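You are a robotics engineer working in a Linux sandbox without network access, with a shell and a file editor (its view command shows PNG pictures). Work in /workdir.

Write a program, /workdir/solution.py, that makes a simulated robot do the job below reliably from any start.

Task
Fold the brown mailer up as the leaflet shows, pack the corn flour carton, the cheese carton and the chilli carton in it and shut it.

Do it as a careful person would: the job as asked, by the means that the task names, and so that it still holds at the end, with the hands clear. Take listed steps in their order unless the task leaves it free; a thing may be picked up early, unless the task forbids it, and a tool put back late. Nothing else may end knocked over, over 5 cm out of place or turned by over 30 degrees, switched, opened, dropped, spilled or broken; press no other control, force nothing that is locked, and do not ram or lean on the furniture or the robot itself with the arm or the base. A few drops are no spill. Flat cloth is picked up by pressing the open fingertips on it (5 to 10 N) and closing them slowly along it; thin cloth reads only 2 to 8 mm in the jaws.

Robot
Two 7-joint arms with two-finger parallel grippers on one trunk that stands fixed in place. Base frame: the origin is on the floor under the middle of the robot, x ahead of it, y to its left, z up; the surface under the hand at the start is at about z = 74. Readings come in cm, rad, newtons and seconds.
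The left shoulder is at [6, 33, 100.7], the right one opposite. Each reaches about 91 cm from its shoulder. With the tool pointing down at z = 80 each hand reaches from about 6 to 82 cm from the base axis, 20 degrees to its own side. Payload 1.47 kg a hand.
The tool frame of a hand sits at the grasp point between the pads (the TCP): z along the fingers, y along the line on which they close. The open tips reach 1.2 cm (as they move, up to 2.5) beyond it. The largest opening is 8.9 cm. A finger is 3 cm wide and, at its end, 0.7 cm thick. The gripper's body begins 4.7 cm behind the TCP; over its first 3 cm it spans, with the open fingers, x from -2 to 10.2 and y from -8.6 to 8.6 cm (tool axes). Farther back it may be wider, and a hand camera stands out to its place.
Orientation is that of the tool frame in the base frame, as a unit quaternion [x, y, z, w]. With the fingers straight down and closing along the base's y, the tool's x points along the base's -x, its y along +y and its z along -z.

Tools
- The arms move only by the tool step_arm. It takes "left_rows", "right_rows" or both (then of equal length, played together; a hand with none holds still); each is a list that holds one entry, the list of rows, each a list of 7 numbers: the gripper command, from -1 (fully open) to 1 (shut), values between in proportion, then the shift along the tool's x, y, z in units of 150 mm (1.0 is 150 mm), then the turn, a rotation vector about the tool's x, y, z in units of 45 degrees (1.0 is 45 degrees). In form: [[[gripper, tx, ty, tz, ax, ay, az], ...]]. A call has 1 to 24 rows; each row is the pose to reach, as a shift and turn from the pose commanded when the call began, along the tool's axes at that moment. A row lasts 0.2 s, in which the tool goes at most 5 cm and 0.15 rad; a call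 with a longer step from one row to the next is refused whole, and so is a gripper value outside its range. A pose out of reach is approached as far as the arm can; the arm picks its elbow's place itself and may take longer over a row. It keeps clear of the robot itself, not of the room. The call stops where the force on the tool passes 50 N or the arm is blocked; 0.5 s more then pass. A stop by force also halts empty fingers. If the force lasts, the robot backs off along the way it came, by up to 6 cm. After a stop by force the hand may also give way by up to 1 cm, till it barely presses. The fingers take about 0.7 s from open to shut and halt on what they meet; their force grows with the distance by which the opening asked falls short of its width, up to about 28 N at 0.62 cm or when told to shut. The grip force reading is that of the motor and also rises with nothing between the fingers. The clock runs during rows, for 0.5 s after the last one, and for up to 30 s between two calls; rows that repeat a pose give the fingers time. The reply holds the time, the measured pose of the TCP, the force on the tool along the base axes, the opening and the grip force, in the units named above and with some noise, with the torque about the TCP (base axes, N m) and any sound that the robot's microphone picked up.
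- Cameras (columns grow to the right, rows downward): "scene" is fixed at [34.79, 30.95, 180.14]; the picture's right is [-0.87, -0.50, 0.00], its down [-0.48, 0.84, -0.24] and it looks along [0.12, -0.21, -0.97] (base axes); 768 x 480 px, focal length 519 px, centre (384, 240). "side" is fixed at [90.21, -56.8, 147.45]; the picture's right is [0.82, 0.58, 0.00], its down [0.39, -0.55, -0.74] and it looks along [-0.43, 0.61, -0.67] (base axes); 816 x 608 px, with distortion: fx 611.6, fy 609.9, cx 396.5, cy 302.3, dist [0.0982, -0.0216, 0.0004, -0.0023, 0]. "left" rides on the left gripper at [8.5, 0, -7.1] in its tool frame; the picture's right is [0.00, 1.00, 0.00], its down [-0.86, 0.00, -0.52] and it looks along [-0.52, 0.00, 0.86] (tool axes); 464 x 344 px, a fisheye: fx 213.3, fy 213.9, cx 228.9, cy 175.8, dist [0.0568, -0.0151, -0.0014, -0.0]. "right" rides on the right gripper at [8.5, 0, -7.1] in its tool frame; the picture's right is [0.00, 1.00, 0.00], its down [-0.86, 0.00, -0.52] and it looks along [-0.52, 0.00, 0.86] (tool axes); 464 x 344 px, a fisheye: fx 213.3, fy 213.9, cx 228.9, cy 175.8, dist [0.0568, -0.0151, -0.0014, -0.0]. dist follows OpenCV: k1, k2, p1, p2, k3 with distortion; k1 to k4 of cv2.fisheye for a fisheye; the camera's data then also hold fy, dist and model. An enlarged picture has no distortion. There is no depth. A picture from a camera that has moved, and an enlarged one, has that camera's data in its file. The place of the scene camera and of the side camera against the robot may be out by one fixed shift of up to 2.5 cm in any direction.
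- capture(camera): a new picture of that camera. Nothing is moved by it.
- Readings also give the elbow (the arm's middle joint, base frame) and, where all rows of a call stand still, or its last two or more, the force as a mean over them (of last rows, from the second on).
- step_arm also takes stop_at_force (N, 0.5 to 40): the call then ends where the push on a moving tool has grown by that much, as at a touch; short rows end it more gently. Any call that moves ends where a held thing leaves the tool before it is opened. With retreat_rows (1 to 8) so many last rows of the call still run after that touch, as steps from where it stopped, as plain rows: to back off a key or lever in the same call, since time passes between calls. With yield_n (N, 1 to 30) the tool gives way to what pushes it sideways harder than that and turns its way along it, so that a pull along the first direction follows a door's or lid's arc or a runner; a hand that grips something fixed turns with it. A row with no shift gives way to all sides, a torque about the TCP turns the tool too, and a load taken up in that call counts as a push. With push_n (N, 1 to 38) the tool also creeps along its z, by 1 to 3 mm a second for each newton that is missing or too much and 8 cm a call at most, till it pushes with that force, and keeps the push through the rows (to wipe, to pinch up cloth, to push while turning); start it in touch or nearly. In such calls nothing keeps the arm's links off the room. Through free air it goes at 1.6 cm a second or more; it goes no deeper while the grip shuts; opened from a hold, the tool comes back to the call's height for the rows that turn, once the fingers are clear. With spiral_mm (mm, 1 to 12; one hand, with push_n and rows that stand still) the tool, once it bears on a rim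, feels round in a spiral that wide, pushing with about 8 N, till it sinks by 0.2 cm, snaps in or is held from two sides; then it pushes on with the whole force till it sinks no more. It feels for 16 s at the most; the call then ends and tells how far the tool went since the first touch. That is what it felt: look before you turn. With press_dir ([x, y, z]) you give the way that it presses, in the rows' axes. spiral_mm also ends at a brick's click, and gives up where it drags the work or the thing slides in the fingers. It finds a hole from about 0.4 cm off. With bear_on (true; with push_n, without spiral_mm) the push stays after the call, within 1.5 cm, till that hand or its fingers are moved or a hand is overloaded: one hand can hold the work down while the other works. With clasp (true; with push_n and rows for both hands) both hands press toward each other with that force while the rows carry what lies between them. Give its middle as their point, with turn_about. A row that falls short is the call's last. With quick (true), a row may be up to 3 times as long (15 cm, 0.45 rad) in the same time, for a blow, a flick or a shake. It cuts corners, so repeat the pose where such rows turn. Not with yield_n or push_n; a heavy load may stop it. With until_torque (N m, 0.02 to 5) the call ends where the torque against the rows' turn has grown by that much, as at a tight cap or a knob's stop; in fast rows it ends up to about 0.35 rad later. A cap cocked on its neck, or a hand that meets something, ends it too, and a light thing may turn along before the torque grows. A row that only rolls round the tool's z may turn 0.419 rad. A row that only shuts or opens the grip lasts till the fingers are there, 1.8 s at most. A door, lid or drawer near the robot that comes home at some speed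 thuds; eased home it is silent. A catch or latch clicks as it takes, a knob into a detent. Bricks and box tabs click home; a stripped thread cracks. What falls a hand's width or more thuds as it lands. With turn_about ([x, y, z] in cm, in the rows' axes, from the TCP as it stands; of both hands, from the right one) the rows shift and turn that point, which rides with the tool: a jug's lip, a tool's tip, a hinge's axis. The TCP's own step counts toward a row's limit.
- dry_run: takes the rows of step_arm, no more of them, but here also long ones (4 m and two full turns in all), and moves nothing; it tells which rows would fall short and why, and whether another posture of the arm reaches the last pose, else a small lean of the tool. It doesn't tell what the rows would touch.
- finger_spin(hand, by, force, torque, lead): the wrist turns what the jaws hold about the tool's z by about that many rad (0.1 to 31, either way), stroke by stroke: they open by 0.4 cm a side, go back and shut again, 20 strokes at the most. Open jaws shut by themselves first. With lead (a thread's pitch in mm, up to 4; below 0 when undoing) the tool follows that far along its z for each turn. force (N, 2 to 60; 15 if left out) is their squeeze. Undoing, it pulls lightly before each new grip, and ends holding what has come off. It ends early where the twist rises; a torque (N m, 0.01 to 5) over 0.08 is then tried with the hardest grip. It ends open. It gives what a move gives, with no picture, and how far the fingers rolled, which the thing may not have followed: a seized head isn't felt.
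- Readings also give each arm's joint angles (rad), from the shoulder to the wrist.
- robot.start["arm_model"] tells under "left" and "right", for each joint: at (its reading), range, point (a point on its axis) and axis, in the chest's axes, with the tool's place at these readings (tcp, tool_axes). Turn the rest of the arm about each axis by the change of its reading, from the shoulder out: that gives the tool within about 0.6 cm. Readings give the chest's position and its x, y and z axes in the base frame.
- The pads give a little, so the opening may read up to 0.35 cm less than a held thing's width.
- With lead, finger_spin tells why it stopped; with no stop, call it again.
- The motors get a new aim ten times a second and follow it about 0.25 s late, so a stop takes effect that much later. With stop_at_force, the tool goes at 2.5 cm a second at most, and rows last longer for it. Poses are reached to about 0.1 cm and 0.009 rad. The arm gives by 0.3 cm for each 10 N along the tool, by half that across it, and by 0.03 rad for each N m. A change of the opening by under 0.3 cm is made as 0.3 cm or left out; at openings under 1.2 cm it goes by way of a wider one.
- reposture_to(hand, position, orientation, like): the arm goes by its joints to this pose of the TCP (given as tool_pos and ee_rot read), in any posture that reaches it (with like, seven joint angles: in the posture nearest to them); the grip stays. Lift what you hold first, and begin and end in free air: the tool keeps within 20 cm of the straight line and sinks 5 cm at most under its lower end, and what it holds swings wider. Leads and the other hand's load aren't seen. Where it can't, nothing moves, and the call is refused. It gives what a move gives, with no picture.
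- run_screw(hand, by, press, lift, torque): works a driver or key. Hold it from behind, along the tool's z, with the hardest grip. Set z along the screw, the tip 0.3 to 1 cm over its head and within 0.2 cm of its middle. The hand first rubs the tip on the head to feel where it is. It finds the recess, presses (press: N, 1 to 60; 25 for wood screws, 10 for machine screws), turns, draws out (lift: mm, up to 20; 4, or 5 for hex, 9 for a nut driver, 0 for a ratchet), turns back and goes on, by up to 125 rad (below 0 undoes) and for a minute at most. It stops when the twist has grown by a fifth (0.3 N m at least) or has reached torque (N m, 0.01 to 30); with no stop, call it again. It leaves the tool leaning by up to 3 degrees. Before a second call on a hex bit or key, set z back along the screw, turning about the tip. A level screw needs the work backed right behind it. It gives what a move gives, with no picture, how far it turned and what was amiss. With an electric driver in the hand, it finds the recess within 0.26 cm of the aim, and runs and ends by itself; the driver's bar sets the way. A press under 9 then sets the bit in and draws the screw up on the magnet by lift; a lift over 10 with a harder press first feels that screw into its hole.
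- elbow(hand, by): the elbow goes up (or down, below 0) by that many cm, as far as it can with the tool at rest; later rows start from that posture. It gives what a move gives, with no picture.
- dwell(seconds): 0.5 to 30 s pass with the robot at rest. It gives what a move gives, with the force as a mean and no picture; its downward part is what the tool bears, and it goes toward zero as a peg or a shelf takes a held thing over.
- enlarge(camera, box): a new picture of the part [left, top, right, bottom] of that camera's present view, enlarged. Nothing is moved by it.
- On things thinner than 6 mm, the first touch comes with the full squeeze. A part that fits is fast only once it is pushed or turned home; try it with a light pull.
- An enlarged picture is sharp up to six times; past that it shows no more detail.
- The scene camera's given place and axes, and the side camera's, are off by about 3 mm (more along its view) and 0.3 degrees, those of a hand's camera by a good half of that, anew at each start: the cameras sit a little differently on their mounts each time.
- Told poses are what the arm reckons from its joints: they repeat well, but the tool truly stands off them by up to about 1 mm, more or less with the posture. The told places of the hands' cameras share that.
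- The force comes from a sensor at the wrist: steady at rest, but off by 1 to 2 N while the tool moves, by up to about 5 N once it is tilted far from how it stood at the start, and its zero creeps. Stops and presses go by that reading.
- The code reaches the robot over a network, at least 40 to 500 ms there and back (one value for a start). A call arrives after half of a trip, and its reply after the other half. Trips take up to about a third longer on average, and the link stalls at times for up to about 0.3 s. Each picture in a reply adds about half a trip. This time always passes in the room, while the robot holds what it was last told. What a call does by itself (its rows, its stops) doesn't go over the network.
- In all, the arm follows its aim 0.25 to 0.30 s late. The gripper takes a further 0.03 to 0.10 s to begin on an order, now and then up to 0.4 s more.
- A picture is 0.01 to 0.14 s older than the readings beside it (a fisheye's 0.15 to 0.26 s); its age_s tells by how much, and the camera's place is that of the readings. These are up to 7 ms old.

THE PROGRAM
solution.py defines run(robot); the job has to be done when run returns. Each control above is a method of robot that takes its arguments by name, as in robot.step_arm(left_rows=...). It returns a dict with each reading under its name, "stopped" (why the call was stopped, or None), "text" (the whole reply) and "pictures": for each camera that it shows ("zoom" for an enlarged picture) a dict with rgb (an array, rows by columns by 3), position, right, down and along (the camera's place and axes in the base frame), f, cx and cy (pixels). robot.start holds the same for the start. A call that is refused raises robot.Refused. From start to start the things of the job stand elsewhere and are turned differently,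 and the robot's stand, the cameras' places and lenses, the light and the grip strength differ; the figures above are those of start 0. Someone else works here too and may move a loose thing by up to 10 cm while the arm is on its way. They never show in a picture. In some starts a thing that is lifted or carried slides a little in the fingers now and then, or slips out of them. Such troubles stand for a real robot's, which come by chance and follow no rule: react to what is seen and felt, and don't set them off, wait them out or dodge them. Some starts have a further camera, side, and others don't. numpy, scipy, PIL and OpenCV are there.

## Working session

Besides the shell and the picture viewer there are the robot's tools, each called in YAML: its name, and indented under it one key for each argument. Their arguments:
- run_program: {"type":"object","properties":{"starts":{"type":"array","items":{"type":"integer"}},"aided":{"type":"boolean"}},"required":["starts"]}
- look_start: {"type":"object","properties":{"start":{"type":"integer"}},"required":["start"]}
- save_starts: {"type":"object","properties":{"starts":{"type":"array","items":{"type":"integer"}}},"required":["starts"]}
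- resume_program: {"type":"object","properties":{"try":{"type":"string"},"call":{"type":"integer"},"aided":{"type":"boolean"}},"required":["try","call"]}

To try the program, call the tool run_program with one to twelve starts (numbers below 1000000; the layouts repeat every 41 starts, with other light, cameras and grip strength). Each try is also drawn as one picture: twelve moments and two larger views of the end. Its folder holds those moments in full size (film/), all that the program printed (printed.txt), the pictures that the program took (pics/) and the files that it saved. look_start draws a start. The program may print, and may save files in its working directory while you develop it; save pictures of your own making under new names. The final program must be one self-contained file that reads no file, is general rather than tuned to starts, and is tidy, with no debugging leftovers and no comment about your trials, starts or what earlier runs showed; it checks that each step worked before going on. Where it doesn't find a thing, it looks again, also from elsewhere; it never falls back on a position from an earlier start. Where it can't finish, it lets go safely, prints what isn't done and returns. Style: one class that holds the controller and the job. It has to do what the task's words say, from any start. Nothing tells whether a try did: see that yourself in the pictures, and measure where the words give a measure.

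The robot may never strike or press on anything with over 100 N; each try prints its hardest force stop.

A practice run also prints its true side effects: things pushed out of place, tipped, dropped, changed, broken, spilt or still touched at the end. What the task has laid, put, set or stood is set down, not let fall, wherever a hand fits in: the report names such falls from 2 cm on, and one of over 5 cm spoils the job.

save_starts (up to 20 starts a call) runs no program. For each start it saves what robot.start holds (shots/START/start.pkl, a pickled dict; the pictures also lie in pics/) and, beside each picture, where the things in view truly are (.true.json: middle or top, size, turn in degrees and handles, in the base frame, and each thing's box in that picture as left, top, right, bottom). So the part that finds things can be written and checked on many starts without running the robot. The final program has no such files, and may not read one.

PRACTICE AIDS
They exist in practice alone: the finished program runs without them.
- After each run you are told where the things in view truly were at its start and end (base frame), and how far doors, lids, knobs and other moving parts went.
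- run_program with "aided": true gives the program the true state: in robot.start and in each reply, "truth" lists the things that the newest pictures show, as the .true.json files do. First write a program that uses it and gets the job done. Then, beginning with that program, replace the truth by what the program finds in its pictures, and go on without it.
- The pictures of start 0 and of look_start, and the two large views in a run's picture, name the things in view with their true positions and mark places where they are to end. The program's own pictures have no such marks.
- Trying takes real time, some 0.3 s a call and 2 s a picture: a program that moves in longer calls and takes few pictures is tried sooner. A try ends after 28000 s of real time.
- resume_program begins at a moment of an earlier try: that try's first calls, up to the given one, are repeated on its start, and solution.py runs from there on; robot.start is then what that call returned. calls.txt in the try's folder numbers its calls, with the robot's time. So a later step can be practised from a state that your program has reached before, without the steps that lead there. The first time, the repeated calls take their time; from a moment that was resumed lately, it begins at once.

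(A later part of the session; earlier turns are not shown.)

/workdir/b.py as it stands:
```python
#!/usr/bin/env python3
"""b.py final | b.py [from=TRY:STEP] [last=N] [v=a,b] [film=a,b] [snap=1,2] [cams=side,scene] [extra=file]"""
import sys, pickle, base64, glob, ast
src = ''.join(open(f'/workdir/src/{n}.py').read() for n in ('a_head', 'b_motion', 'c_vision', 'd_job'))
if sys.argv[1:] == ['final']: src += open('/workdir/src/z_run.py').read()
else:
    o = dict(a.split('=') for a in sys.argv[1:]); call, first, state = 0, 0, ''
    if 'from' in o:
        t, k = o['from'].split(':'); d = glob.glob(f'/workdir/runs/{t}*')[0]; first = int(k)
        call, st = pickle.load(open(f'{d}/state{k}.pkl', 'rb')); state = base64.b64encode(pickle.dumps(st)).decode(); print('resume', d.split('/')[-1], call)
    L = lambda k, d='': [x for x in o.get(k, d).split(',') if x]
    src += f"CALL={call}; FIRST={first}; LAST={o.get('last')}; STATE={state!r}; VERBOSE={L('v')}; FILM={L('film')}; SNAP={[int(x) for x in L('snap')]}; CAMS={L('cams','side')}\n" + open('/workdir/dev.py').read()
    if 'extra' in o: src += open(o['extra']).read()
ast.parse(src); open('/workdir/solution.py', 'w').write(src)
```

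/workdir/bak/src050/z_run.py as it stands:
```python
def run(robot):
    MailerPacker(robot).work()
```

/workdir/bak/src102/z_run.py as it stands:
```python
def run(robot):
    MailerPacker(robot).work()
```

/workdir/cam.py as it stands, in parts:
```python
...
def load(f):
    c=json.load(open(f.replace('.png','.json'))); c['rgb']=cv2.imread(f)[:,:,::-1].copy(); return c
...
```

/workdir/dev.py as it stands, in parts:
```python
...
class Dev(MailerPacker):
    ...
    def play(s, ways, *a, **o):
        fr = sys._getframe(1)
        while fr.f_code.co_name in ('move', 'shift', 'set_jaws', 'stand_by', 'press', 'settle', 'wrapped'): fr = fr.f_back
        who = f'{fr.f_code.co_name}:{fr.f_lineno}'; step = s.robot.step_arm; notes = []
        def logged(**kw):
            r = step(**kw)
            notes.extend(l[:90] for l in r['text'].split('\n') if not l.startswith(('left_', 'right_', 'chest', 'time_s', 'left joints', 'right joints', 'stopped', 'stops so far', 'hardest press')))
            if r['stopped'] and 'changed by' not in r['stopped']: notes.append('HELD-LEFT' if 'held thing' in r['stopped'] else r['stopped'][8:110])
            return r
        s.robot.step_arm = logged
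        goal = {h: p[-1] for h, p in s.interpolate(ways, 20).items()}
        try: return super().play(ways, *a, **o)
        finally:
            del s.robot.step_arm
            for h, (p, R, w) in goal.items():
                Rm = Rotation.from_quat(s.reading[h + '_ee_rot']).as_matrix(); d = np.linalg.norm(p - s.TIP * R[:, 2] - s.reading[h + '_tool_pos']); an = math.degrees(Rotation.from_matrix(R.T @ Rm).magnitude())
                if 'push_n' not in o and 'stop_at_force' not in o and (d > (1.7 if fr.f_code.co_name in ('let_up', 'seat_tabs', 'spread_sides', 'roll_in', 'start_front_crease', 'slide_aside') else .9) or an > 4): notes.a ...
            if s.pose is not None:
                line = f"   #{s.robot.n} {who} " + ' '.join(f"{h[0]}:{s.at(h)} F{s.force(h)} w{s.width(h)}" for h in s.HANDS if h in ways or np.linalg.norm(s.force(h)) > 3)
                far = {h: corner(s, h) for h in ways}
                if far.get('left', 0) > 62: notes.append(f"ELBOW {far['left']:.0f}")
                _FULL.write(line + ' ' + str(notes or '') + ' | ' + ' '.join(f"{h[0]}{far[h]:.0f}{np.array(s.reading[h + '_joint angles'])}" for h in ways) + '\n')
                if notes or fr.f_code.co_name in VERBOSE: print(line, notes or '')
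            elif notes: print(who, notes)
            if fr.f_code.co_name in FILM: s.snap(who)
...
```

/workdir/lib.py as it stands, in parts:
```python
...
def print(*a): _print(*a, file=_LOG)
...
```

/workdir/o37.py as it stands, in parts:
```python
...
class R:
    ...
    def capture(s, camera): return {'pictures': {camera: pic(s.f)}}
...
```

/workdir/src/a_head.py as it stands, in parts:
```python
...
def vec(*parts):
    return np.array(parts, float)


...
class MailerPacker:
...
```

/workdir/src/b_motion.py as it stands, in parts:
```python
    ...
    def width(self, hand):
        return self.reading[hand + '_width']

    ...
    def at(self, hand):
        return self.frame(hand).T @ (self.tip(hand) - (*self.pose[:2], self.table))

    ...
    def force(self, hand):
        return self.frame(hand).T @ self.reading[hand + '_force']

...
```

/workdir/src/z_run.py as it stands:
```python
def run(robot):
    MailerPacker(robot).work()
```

View /workdir/runs/103_start45/film.png

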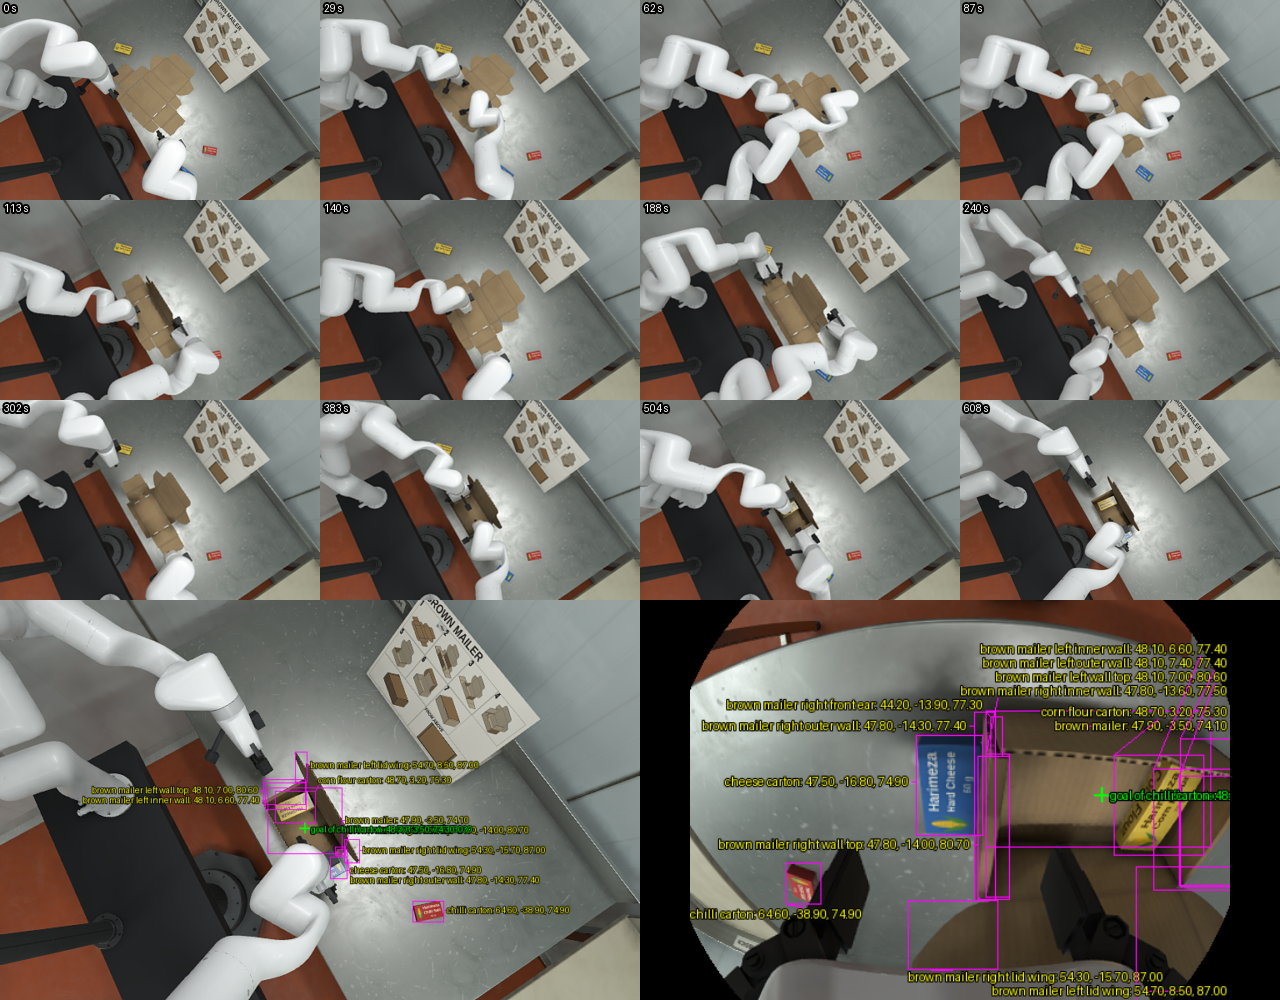

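```bash
cd /workdir; cp solution.py bak/solution_103.py; sed -n 75,164p src/d_job.py; sed -n 760,810p src/d_job.py; sed -n '232,287p' runs/103_start45/calls.txt | sed 's/ s step_arm//' | tr '\n' ';'; echo; ls runs/103_start45/pics/*.png | tail -12 | xargs -n1 basename | tr '\n' ' '; echo; ls runs/103_start63/pics/*.png | tail -24 | xargs -n1 basename | tr '\n' ' '
```

```text
    # ---------------------------------------------------------------- cartons

    def pick(self, name, stretch=False):
        """Grips the carton across its width and returns the hand; to stretch, it leans toward the robot."""
        width = self.CARTONS[name][1]
        for _ in range(7):
            before = self.cartons[name]
            hand = 'left' if before[1] > self.pose[1] else 'right'
            place, axes = self.grasp_pose(hand, name, stretch)
            self.play({hand: [(place + 14 * Z, axes, width + 3)]}, hold=1)
            if not self.find_carton(name, [self.view(hand)], before):
                self.stand_by(hand)
                if not self.find_carton(name, [self.view(either) for either in self.HANDS]):
                    self.find_carton(name, self.overview(self.edge + 22, 34))
                continue
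            place, axes = self.grasp_pose(hand, name, stretch)
            if np.linalg.norm((self.cartons[name] - before)[:2]) > 3:
                continue
            self.play({hand: [(place + 9 * Z, axes), place + 2.5 * Z]}, hold=1)
            aligned = np.linalg.norm(self.tip(hand) - place - 2.5 * Z) < 1.2 and np.allclose(self.axes[hand], axes, atol=0.15)
            if aligned and not self.play({hand: [place]}, stop_at_force=5):
                self.set_jaws(hand, width + 0.6, hold=1)
                self.set_jaws(hand, width - 0.3, hold=4)
                if self.holds(hand, name):
                    self.picked_at = place
                    return hand
                self.set_jaws(hand, width + 3)
            self.play({hand: [self.tip(hand) + 12 * Z]})
            if not aligned and np.linalg.norm(self.from_shoulder(hand, name)) > 65:
                self.rake(hand, name)
            self.stand_by(hand)
        raise RuntimeError(f'the {name} carton could not be picked up')

    def from_shoulder(self, hand, name):
        return vec(*self.cartons[name][:2] - self.SHOULDER * (1, -self.SIDE[hand]), 0)

    def rake(self, hand, name):
        """Draws a carton that lies too far off for a grip closer, with the hand leaning to reach behind it."""
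        offset, pose = self.from_shoulder(hand, name), self.cartons[name]
        reach = np.linalg.norm(offset)
        out = offset / reach
        middle = self.placed(0 * Z, pose)
        beyond = ((self.placed(self.carton_faces(name)[0][0], pose) - middle) @ out).max() + 2.6
        behind = middle + beyond * out + 0.7 * Z
        axes = rot(np.cross(out, Z), ramp(reach, (68, 77), (24, 36))) @ self.upright(hand, 80)
        self.play({hand: [(middle - 8 * out + 12 * Z, axes, 0), behind + 3 * Z]}, hold=1)
        if not self.play({hand: [behind]}, stop_at_force=4):
            self.play({hand: [behind - 11 * out]}, speed=6)
            self.cartons[name] = pose - 9 * out
        self.play({hand: [self.tip(hand) + 4 * Z, middle - 14 * out + 14 * Z]})

    def grasp_pose(self, hand, name, stretch):
        x, y, yaw = self.cartons[name]
        inward = (15 - self.SIDE[hand] * yaw) % 180 - 15
        axes = self.upright(hand, inward)
        lean = -self.LEAN if stretch and inward > 80 else self.LEAN
        return vec(x, y, self.table + 0.7) + self.OFF_MIDDLE * axes[:, 0], axes @ rot(Y, -lean)

    def holds(self, hand, name):
        return self.width(hand) > self.CARTONS[name][1] - 0.2 and self.reading[hand + '_gripper_force'] > 4

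    def blank_goal(self):
        """Where the flat blank is worked on: within reach, with its front wall on the table."""
        x = max(self.edge + 11.3, min(self.edge + 15.5, 47.5))
        return vec(x, ramp(x, (51, 56), (-3, -9)), -90)

    def parking_cost(self, name, places):
        """Grows as a carton at these places would lie in the way of the folding or out of easy reach."""
        goal = self.blank_goal()
        rim = np.concatenate([face[0, ::2] for face in self.mailer_faces(self.angles).values()])
        slide = self.placed(self.BLANK_MIDDLE, goal) - self.placed(self.BLANK_MIDDLE, self.pose)
        swept = np.concatenate([self.placed(rim, self.pose) + k * slide for k in np.linspace(0, 1, 5)])[:, :2]
        others = np.array([pose[:2] for other, pose in self.cartons.items() if other != name])
        to_blank, to_others = (np.linalg.norm(places[:, None] - things, axis=2).min(1) for things in (swept, others))
        reach = np.linalg.norm(abs(places) - self.SHOULDER, axis=1)
        lacks = (36 - abs(places[:, 1] - goal[1]), 8 - to_blank, 12 - to_others, reach - 61, 27 - reach)
        return np.maximum(lacks, 0).sum(0)

    def clear_table(self):
        """Puts the cartons that lie in the way of the folding aside."""
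        for name in sorted(self.CARTONS, key=lambda name: -abs(self.cartons[name][1])):
            for _ in range(4):
                here = self.cartons[name][:2]
                ys = np.arange(32, 50 if here[1] > self.pose[1] else 45) * np.sign(here[1] - self.pose[1])
                places = self.grid(np.arange(self.edge + 8, self.edge + 38, 2), ys, 0).reshape(-1, 3)[:, :2]
                costs = self.parking_cost(name, places)
                if self.parking_cost(name, here[None])[0] < costs.min() + 1:
                    break
                self.park(name, places[(costs + 0.02 * np.linalg.norm(places - here, axis=1)).argmin()])

            ('rolling the left side wall', lambda: self.second_side('left')),
            ('packing the corn flour', lambda: self.pack('corn flour', -6.2)),
            ('packing the cheese', lambda: self.pack('cheese', 6.45)),
            ('packing the chilli', lambda: self.pack('chilli', 0.25)),
            ('folding the tuck and the wings', self.crease_flaps),
            ('shutting the lid', lambda: self.shut('right')),
        ]

    def let_go(self):
        for hand in self.HANDS:
            try:
                self.sync(hand)
                if any(self.holds(hand, name) for name in self.CARTONS):
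                    self.play({hand: [vec(*place[:2], self.table + 9) for place in (self.tip(hand), self.picked_at)]}, speed=8)
                    self.play({hand: [self.picked_at]}, stop_at_force=4)
                self.set_jaws(hand, min(self.OPEN, self.width(hand) + 4))
                self.play({hand: [self.tip(hand) - 8 * self.axes[hand][:, 2]]}, speed=8)
            except (RuntimeError, self.robot.Refused) as trouble:
                print(f'The {hand} hand could not draw back: {trouble}')

    def work(self):
        steps = self.steps()
        for done, (_, step) in enumerate(steps):
            try:
                step()
            except (RuntimeError, self.robot.Refused) as trouble:
                self.let_go()
                print(f'Gave up: {trouble}. Not done: ' + ', '.join(name for name, _ in steps[done:]) + '.')
                return
        print('The mailer is folded, packed and shut.')


232 512.6;233 514.3;234 515.2;235 517.1;236 517.2 s capture;237 518.6;238 520.9;239 522.2 s reposture_to;240 525.2;241 526.3 s reposture_to;242 529.1;243 529.3 s capture;244 531.6;245 533.3;246 534.6;247 537.0;248 537.9;249 538.0 s capture;250 540.6;251 542.7;252 544.8;253 547.5;254 549.9;255 550.9;256 552.6;257 555.1;258 555.2 s capture;259 556.6;260 558.8;261 559.7 s reposture_to;262 562.0;263 563.2 s reposture_to;264 565.6;265 565.8 s capture;266 568.3;267 568.4 s capture;268 568.6 s capture;269 570.8;270 571.0 s capture;271 573.4;272 575.0;273 577.0;274 583.5;275 584.4;276 584.5 s capture;277 587.1;278 589.2;279 591.4;280 593.4;281 595.6;282 597.5;283 599.2;284 600.2;285 604.3;286 606.2;287 608.2;
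256_left.png 262_right.png 271_left.png 279_left.png 286_right.png 293_left.png 302_right.png 310_right.png 312_left.png 313_right.png 315_right.png 321_left.png 
```

```bash
cd /workdir; sed -n '200,232p' runs/103_start45/calls.txt | sed 's/ s step_arm//' | tr '\n' ';'; echo; python3 -c "
from PIL import Image, ImageDraw
fs=[(45,'271_left'),(45,'302_right'),(45,'315_right'),(63,'283_left'),(63,'290_left'),(63,'352_right')]
W=Image.new('RGB',(464*3,344*2))
for i,(s,f) in enumerate(fs):
    im=Image.open(f'runs/103_start{s}/pics/{f}.png').convert('RGB'); ImageDraw.Draw(im).text((2,2),f'{s} {f}',fill='yellow')
    W.paste(im,((i%3)*464,(i//3)*344))
W.save('v/s45.png')
"
```

```text
200 456.2;201 458.7;202 459.8;203 461.4;204 462.8;205 464.3;206 466.2;207 467.5 s reposture_to;208 469.1;209 471.0;210 472.1 s reposture_to;211 472.2 s capture;212 472.4 s capture;213 477.1;214 477.2 s capture;215 479.6;216 481.3;217 482.6;218 484.5;219 485.4;220 485.5 s capture;221 488.9;222 491.0;223 493.1;224 497.3;225 500.0;226 501.4;227 503.9;228 504.0 s capture;229 506.4;230 508.5;231 510.6;232 512.6;
```

View /workdir/v/s45.png

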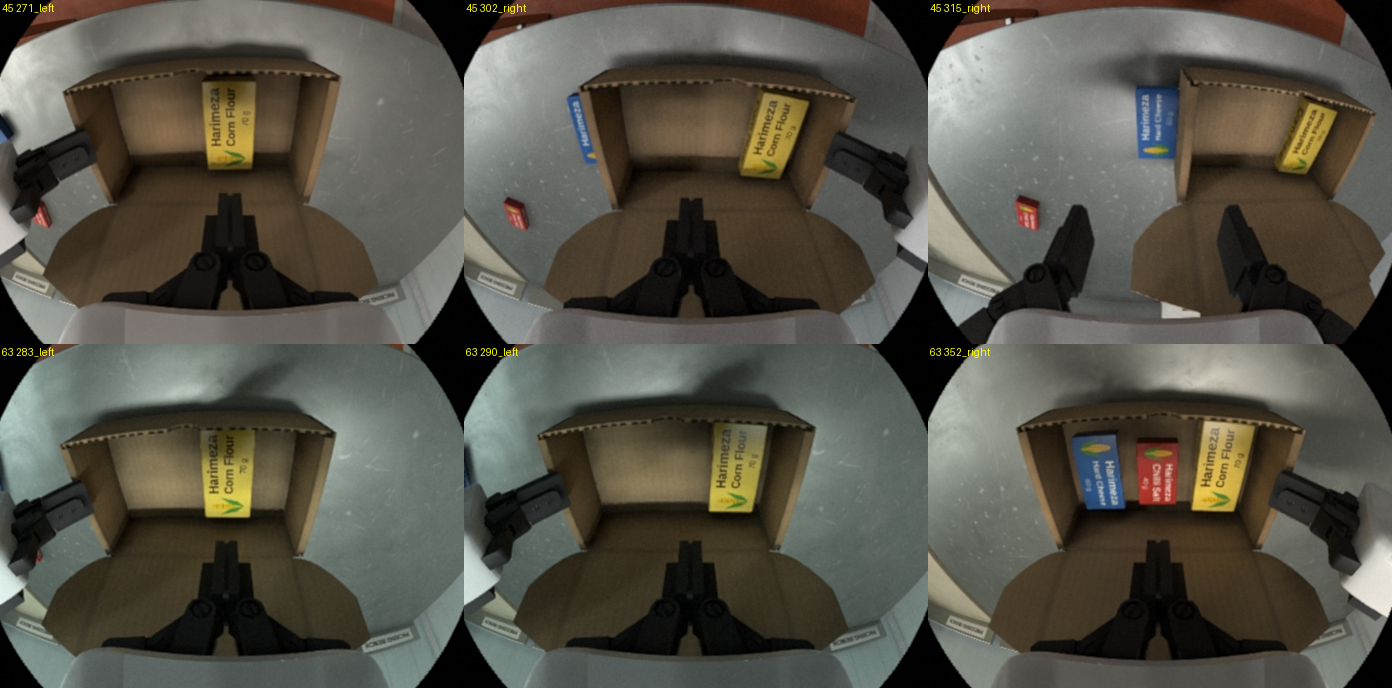

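```bash
cd /workdir; cat src/a_head.py src/b_motion.py src/c_vision.py src/d_job.py > solution.py; cat >> solution.py <<'E'

def run(robot):
    np.set_printoptions(precision=2, suppress=True)
    s = MailerPacker(robot); s.pose = vec(47.9, -3.5, -91); h = 'left'
    def show(t): print(t, s.at(h), s.force(h), s.reading[h + '_torque'], s.reading['stopped'], s.width(h), s.reading[h + '_gripper_force'], [l[:150] for l in s.reading['text'].split('\n') if not l.startswith(('left', 'right', 'chest'))])
    show('start')
    for c in ('left', 'right'):
        r = robot.capture(camera=c)
        print([(t['name'], t['centre'], t['yaw'], t.get('tilt')) for t in r['truth'] if 'carton' in t['name']])
    s.reading = robot.dwell(seconds=1); show('dwell')
E
```

```text
(no output)
```

resume_program:
  try: "103_start45"
  call: 225
  aided: true

```text
start 45: the program ran to its end; ended at 502 s after 3 calls; force stops 0; side effects: tb flour is still touched; tb box right side is still touched; picture: runs/104_start45/film.png
truly, at the start (base frame, cm): brown mailer middle [50.1, 6.3, 74.1], turned -76.0 degrees; corn flour carton middle [52.9, 39.4, 75.0], turned -48.0 degrees; brown mailer inside top [50.5, 6.4, 74.3], turned -76.0 degrees; cheese carton middle [46.7, -38.4, 74.9], turned 112.0 degrees; chilli carton middle [64.1, -35.6, 74.9], turned -41.0 degrees; brown mailer right inner wall middle [55.3, -14.3, 74.1], turned to 0.0 degrees (shut 90.0, open 0.0); brown mailer right front ear middle [44.1, -9.0, 74.1], turned to -0.0 degrees (shut 90.0, open 0.0); brown mailer right wall top middle [54.4, -10.9, 74.1], turned to 0.0 degrees (shut 90.0, open 0.0); brown mailer right outer wall middle [53.5, -7.4, 74.1], turned to 0.0 degrees (shut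 90.0, open 0.0); brown mailer left front ear middle [37.6, 16.9, 74.1], turned to -0.0 degrees (shut 90.0, open 0.0); brown mailer front wall middle [40.8, 3.9, 74.1], turned to 0.0 degrees (shut 90.0, open 0.0); brown mailer left outer wall middle [46.7, 20.0, 74.1], turned to 0.0 degrees (shut 90.0, open 0.0); brown mailer left wall top middle [45.8, 23.4, 74.1], turned to 0.0 degrees (shut 90.0, open 0.0); brown mailer left inner wall middle [45.0, 26.9, 74.1], turned to 0.0 degrees (shut 90.0, open 0.0); brown mailer right back ear middle [62.6, -4.4, 74.1], turned to 0.0 degrees (shut 90.0, open 0.0); brown mailer left back ear middle [56.1, 21.6, 74.1], turned to 0.0 degrees (shut 90.0, open 0.0)
truly, at the end (base frame, cm): brown mailer middle [47.5, -2.9, 74.2], turned -89.0 degrees; corn flour carton middle [47.7, -0.2, 82.9], turned -180.0 degrees; brown mailer inside top [47.9, -2.9, 74.3], turned -89.0 degrees; cheese carton middle [46.7, -38.4, 74.9], turned 112.0 degrees; chilli carton middle [64.6, -38.9, 74.9], turned -20.0 degrees; brown mailer right wall top middle [47.7, -13.4, 80.7], turned to 88.4 degrees (shut 90.0, open 0.0); brown mailer right outer wall middle [47.7, -13.8, 77.4], turned to 89.6 degrees (shut 90.0, open 0.0); brown mailer right inner wall middle [47.7, -13.0, 77.5], turned to 90.9 degrees (shut 90.0, open 0.0); brown mailer right front ear middle [44.1, -13.5, 77.3], turned to 89.6 degrees (shut 90.0, open 0.0); brown mailer right back ear middle [51.2, -13.4, 77.3], turned to 89.6 degrees (shut 90.0, open 0.0); brown mailer lid middle [54.1, -2.8, 86.9], turned to -1.1 degrees (shut 90.0, open 0.0); brown mailer left wall top middle [47.3, 7.6, 80.6], turned to 91.7 degrees (shut 90.0, open 0.0); brown mailer right lid wing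 middle [54.3, -14.9, 87.0], turned to 1.3 degrees (shut 90.0, open 0.0); brown mailer front wall middle [41.0, -3.0, 77.4], turned to 89.3 degrees (shut 90.0, open 0.0); brown mailer left inner wall middle [47.3, 7.2, 77.4], turned to 87.7 degrees (shut 90.0, open 0.0); brown mailer back wall middle [53.9, -2.8, 77.4], turned to 89.3 degrees (shut 90.0, open 0.0)
truly, parts that move: brown mailer right inner wall turns from 90 (shut) to 0 (open) degrees: 0 at the start, 0 to 109.7 on the way, 90.9 at the end; brown mailer right front ear turns from 90 (shut) to 0 (open) degrees: -0 at the start, -0.3 to 165.7 on the way, 89.6 at the end; brown mailer right wall top turns from 90 (shut) to 0 (open) degrees: 0 at the start, -0.1 to 94.2 on the way, 88.4 at the end; brown mailer right outer wall turns from 90 (shut) to 0 (open) degrees: 0 at the start, 0 to 96.7 on the way, 89.6 at the end; brown mailer left front ear turns from 90 (shut) to 0 (open) degrees: -0 at the start, -0.3 to 172 on the way, 89.6 at the end; brown mailer front wall turns from 90 (shut) to 0 (open) degrees: 0 at the start, 0 to 132.6 on the way, 89.3 at the end; brown mailer left outer wall turns from 90 (shut) to 0 (open) degrees: 0 at the start, 0 to 90.5 on the way, 89.6 at the end; brown mailer left wall top turns from 90 (shut) to 0 (open) degrees: 0 at the start, -0.1 to 99.3 on the way, 91.7 at the end
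start [ 3.25 -1.1   8.58] [ 0.29 -0.31 -1.2 ] [-0.04, -0.05, -0.01] None 4.97 5.4 ['time_s: 500.0']
[('corn flour carton', [47.7, -0.2, 82.9], -180.0, 0), ('cheese carton', [46.7, -38.4, 74.9], 112.0, 0), ('chilli carton', [64.6, -38.9, 74.9], -20.0, 0)]
[('corn flour carton', [47.7, -0.2, 82.9], -180.0, 0), ('cheese carton', [46.7, -38.4, 74.9], 112.0, 0), ('chilli carton', [64.6, -38.9, 74.9], -20.0, 0)]
dwell [ 3.25 -1.1   8.58] [ 0.39 -0.31 -1.5 ] [-0.05, -0.04, -0.01] None 4.97 5.3 ['time_s: 502.0']
```

```bash
cd /workdir; sed -i 's/F{s.force(h)} w{s.width(h)}"/F{s.force(h)} w{s.width(h)} g{s.reading[h + '"'"'_gripper_force'"'"']}"/' dev.py; grep -c "_gripper_force" dev.py
cat > mkstate2.py <<'E'
import pickle, sys, numpy as np
d, step, call, edge = sys.argv[1], int(sys.argv[2]), int(sys.argv[3]), float(sys.argv[4]); P = [np.array(list(map(float, a.split(',')))) for a in sys.argv[5:]]
_, st = pickle.load(open(f'runs/086_start3/state{step}.pkl', 'rb'))
st.update(pose=P[0], grey={}, edge=edge, cartons=dict(zip(('corn flour', 'cheese', 'chilli'), P[1:])))
pickle.dump((call, st), open(f'runs/{d}/state{step}.pkl', 'wb'))
E
python3 mkstate2.py 103_start45 11 212 35 47.5,-2.9,-89 52.9,39.4,-48 46.7,-38.4,112 64.6,-38.9,-20 && ./b.py from=103_start45:11 last=14 v=pick,pack,lay_in cams=scene
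```

```text
1
resume 103_start45 212
```

resume_program:
  try: "103_start45"
  call: 212
  aided: true

```text
start 45: the program ran to its end; ended at 633 s after 89 calls; force stops 1, the hardest at 50 N; side effects: tb cheese was dropped, not set down; cheese carton was let fall 6 cm into its place; picture: runs/105_start45/film.png
truly, at the start (base frame, cm): brown mailer middle [50.1, 6.3, 74.1], turned -76.0 degrees; corn flour carton middle [52.9, 39.4, 75.0], turned -48.0 degrees; brown mailer inside top [50.5, 6.4, 74.3], turned -76.0 degrees; cheese carton middle [46.7, -38.4, 74.9], turned 112.0 degrees; chilli carton middle [64.1, -35.6, 74.9], turned -41.0 degrees; brown mailer right inner wall middle [55.3, -14.3, 74.1], turned to 0.0 degrees (shut 90.0, open 0.0); brown mailer right front ear middle [44.1, -9.0, 74.1], turned to -0.0 degrees (shut 90.0, open 0.0); brown mailer right wall top middle [54.4, -10.9, 74.1], turned to 0.0 degrees (shut 90.0, open 0.0); brown mailer right outer wall middle [53.5, -7.4, 74.1], turned to 0.0 degrees (shut 90.0, open 0.0); brown mailer left front ear middle [37.6, 16.9, 74.1], turned to -0.0 degrees (shut 90.0, open 0.0); brown mailer front wall middle [40.8, 3.9, 74.1], turned to 0.0 degrees (shut 90.0, open 0.0); brown mailer left outer wall middle [46.7, 20.0, 74.1], turned to 0.0 degrees (shut 90.0, open 0.0); brown mailer left wall top middle [45.8, 23.4, 74.1], turned to 0.0 degrees (shut 90.0, open 0.0); brown mailer left inner wall middle [45.0, 26.9, 74.1], turned to 0.0 degrees (shut 90.0, open 0.0); brown mailer right back ear middle [62.6, -4.4, 74.1], turned to 0.0 degrees (shut 90.0, open 0.0); brown mailer left back ear middle [56.1, 21.6, 74.1], turned to 0.0 degrees (shut 90.0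, open 0.0)
truly, at the end (base frame, cm): brown mailer middle [48.9, -8.4, 74.1], turned -95.0 degrees; corn flour carton middle [50.3, -1.7, 75.3], turned 171.0 degrees; brown mailer inside top [49.3, -8.4, 74.3], turned -95.0 degrees; cheese carton middle [45.3, -23.9, 74.9], turned 168.0 degrees; chilli carton middle [64.6, -38.9, 74.9], turned -20.0 degrees; brown mailer right lid wing middle [54.2, -21.0, 87.0], turned to 1.1 degrees (shut 90.0, open 0.0); brown mailer tuck flap middle [55.3, -9.0, 96.0], turned to -0.0 degrees (shut 90.0, open 0.0); brown mailer lid middle [55.3, -9.0, 86.9], turned to 0.6 degrees (shut 90.0, open 0.0); brown mailer right wall top middle [47.9, -18.8, 80.7], turned to 87.1 degrees (shut 90.0, open 0.0); brown mailer left wall top middle [49.9, 2.1, 80.6], turned to 92.8 degrees (shut 90.0, open 0.0); brown mailer left lid wing middle [56.5, 3.1, 87.0], turned to -0.7 degrees (shut 90.0, open 0.0); brown mailer right inner wall middle [48.0, -18.5, 77.5], turned to 92.3 degrees (shut 90.0, open 0.0); brown mailer right outer wall middle [47.9, -19.2, 77.4], turned to 89.6 degrees (shut 90.0, open 0.0); brown mailer left front ear middle [46.4, 2.4, 77.3], turned to 89.6 degrees (shut 90.0, open 0.0); brown mailer right front ear middle [44.4, -18.5, 77.3], turned to 89.6 degrees (shut 90.0, open 0.0); brown mailer left outer wall middle [49.9, 2.4, 77.4], turned to 89.6 degrees (shut 90.0, open 0.0)
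truly, parts that move: brown mailer right inner wall turns from 90 (shut) to 0 (open) degrees: 0 at the start, 0 to 109.7 on the way, 92.3 at the end; brown mailer right front ear turns from 90 (shut) to 0 (open) degrees: -0 at the start, -0.3 to 165.7 on the way, 89.6 at the end; brown mailer right wall top turns from 90 (shut) to 0 (open) degrees: 0 at the start, -0.1 to 94.2 on the way, 87.1 at the end; brown mailer right outer wall turns from 90 (shut) to 0 (open) degrees: 0 at the start, 0 to 96.7 on the way, 89.6 at the end; brown mailer left front ear turns from 90 (shut) to 0 (open) degrees: -0 at the start, -0.3 to 172 on the way, 89.6 at the end; brown mailer front wall turns from 90 (shut) to 0 (open) degrees: 0 at the start, 0 to 132.6 on the way, 89.5 at the end; brown mailer left outer wall turns from 90 (shut) to 0 (open) degrees: 0 at the start, 0 to 90.5 on the way, 89.6 at the end; brown mailer left wall top turns from 90 (shut) to 0 (open) degrees: 0 at the start, -0.1 to 99.3 on the way, 92.8 at the end
```

```bash
cd /workdir; cut -c1-210 runs/105*/log.txt
```

```text
11 packing the corn flour #212 t=0 real=0
   #213 pick:527 l:[41.6  6.7 14.7] F[ 0.1 -0.1 -0.6] w8.0 g0.1 
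   #215 pick:536 l:[41.4  6.8  3.2] F[ 0.5 -0.1 -0.4] w8.0 g0.1 
   #216 pick:538 l:[41.4  6.8  0.7] F[ 0.5 -0.4 -0.5] w8.0 g0.0 
   #217 pick:539 l:[41.4  6.8  0.7] F[ 0.3 -0.4 -0.5] w5.6 g0.1 
   #218 pick:540 l:[41.4  6.8  0.7] F[ 0.3  0.1 -0.2] w4.97 g4.3 
   #219 pack:626 l:[41.4  6.6  3.8] F[ 0.2 -0.4 -1.3] w4.97 g4.9 
  loc#220 err 0.1,0.0,-1 sh0.99 L~-2 | M47.5,-2.9,-89 LBE=90 LOW=90 RBE=90 RFE=90 RIW=91 ROW=90 RWT=88
   #224 lay_in:656 l:[21.  -0.6  3.9] F[ 0.5 -0.5 -1.4] w4.97 g4.5 r:[ 9.5 -1.5  7. ] F[ 0.5 -1.8  9.7] w0.0 g15.2 
   #225 lay_in:658 l:[ 2.7 -0.6  8.5] F[ 0.5 -0.2 -1.2] w4.97 g4.6 r:[ 9.5 -1.5  7. ] F[ 0.6 -2.  10. ] w0.0 g15.0 
   #226 lay_in:660 l:[ 2.7 -0.6  3.3] F[ 0.4 -0.2 -1.2] w4.97 g4.8 r:[ 9.5 -1.5  7. ] F[ 0.8 -2.  10.2] w0.0 g14.1 
   #227 lay_in:661 l:[ 2.7 -0.6  1.6] F[ 0.2 -0.6 -1.4] w4.97 g4.7 r:[ 9.5 -1.5  7. ] F[ 0.9 -2.1  9.9] w0.0 g14.5 
   #228 lay_in:661 l:[ 2.6 -0.4  0.8] F[0.2 0.  2.2] w4.97 g4.8 r:[ 9.5 -1.5  7. ] F[ 0.8 -2.  10.2] w0.0 g14.4 
   #229 lay_in:661 l:[ 2.6 -0.4  0.8] F[ 0.8 -0.7  3.9] w4.97 g5.1 r:[ 9.5 -1.5  7. ] F[ 0.6 -1.7 10.1] w0.0 g14.5 
   #230 lay_in:666 l:[ 2.6 -0.4  0.8] F[ 0.4 -0.5 -0.7] w5.56 g0.0 r:[ 9.5 -1.5  7. ] F[ 0.6 -2.1 10.1] w0.0 g15.0 
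  loc#232 err -0.2,0.0,-0 sh0.97 L~0 | M47.5,-2.9,-89 FW=89 LWT=92 RBE=90 RFE=90 RIW=91 ROW=90 RWT=88
  inbox corn -2.6 true(-2.6,0.4,z75.3,-1)
  loc#240 err -0.2,0.0,-0 sh0.98 L~0 | M47.5,-2.9,-89 FW=89 LWT=92 RBE=90 RFE=90 RIW=91 ROW=90 RWT=88
  inbox corn -6.0 true(-6.1,0.7,z75.3,-6)
   #241 pack:634 r:[13.4 -1.4 14.5] F[0.1 0.1 0.4] w0.0 g15.0 
   #242 pack:636 l:[26. -3. 22.] F[-0.2 -0.3 -0.8] w0.0 g16.3 
   #244 pack:636 r:[26. -3. 22.] F[-0.2  0.3  0.6] w0.0 g14.9 
12 packing the cheese #245 t=536 real=90
   #246 pick:527 r:[34.8 -1.5 14.7] F[-0.2  0.2  0.4] w7.44 g0.0 
   #248 pick:536 r:[34.9 -1.5  3.2] F[-0.2  0.5  0.5] w7.44 g0.0 
   #249 pick:538 r:[34.9 -1.5  0.7] F[-0.3  0.3  0.5] w7.44 g0.0 
   #250 pick:539 r:[34.9 -1.5  0.7] F[-0.4  0.5  0.4] w5.04 g0.0 
   #251 pick:540 r:[34.9 -1.5  0.7] F[-0.3  0.4  0.4] w4.49 g18.7 
   #252 pack:626 r:[34.9 -1.5  3.9] F[-0.1 -0.3  0.3] w4.49 g19.2 
  loc#253 err -0.2,0.0,1 sh0.99 L~-1 | M47.4,-3.1,-89 LFE=90 LIW=88 LOW=90 LWT=92 RBE=90 RFE=90 RIW=91 ROW=90 RWT=88
   #257 lay_in:656 l:[ 9.6 -1.4  6.9] F[ 1.1 -2.5 11.4] w0.0 g16.5 r:[21.  -0.6  3.9] F[-0.1  0.  -0.8] w4.49 g19.2 
   #259 lay_in:658 r:[ 2.7 -0.6  8.5] F[-0.3  0.4  0.4] w4.16 g0.0 ['HELD-LEFT']
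   #260 lay_in:666 r:[ 2.7 -0.6  8.5] F[-0.1  0.5  0.3] w5.04 g0.1 
  loc#262 err 0.2,-0.1,-1 sh0.99 L~0 | M47.4,-3.1,-89 FW=89 LBE=90 LFE=90 LIW=88 LOW=90 LWT=92 RWT=88
  inbox chee None true(13.7,-0.1,z74.9,0)
   #263 pack:634 l:[13.6 -2.1 15.1] F[ 0.5 -0.6 -0.4] w0.0 g15.8 
   #264 pack:636 l:[26. -3. 22.] F[ 0.2 -0.4 -0.7] w0.0 g16.3 
   #266 pack:636 r:[26. -3. 22.] F[-0.6  0.7  0.4] w0.0 g11.2 
   #268 pick:527 r:[ 2.6 -1.8 14.7] F[-0.2  0.4  0.3] w7.44 g0.0 
  carton cheese False [46.7 -5.8  1.6] ([47.5, -16.8, 74.9], -179.0)
   #270 pick:529 r:[26. -3. 22.] F[-0.1  0.2  0.3] w0.0 g16.3 
  carton cheese False [46.7 -5.8  1.6] ([47.5, -16.8, 74.9], -179.0)
   #276 pick:527 r:[13.6 -0.7 14.7] F[-0.1  0.4  0.4] w7.47 g0.1 
   #278 pick:536 r:[13.7 -0.9  3.2] F[-0.1  0.5  0.6] w7.47 g0.1 
   #279 pick:538 r:[13.7 -0.9  0.7] F[-0.1  0.3  0.3] w7.47 g0.1 
   #280 pick:539 r:[13.7 -0.9  0.7] F[-0.2 -0.9  3.6] w5.43 g5.8 
   #281 pick:540 r:[13.7 -0.9  0.7] F[-0.1  0.6  3.4] w5.43 g19.3 
   #282 pack:626 r:[13.8 -0.9  4. ] F[-0.2  0.5 -1.6] w5.43 g19.2 
  loc#283 err -0.8,-1.9,-1 sh0.68 L~-6 | M47.5,-4.2,-89 tilt1 BW=90 FW=90 LFE=90 LIW=88 RBE=90 RFE=90 RIW=92 ROW=90 RWT=88
  loc#291 err 0.2,-0.9,0 sh0.66 L~-8 | M47.6,-4.2,-89 tilt1 BW=90 FW=90 LWT=92 RBE=90 RFE=90 RIW=92 ROW=90 RWT=88
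   #295 lay_in:656 r:[21.  -0.6  3.9] F[ 0.   0.4 -1.8] w5.49 g19.6 
   #296 lay_in:658 l:[ 9.7 -1.3  7. ] F[-1.9 -1.8 -2.1] w0.0 g16.0 r:[11.3 -0.2  7.9] F[-0.1  1.3 -2.2] w6.12 g0.1 ['in row 9 (right hand): the force on the tool passed its limit at 50 N (the readings are from 
FAILED RuntimeError('stopped in row 9 (right hand): the force on the tool passed its limit at 50 N (the readings are from after the stop); the commanded pose is now the measured one') 
  [fail #297] M48.9,-8.4,-95 LFE=90 LIW=86 LOW=90 LWT=93 RBE=90 RFE=90 RIW=92 ROW=90 RWT=87
```

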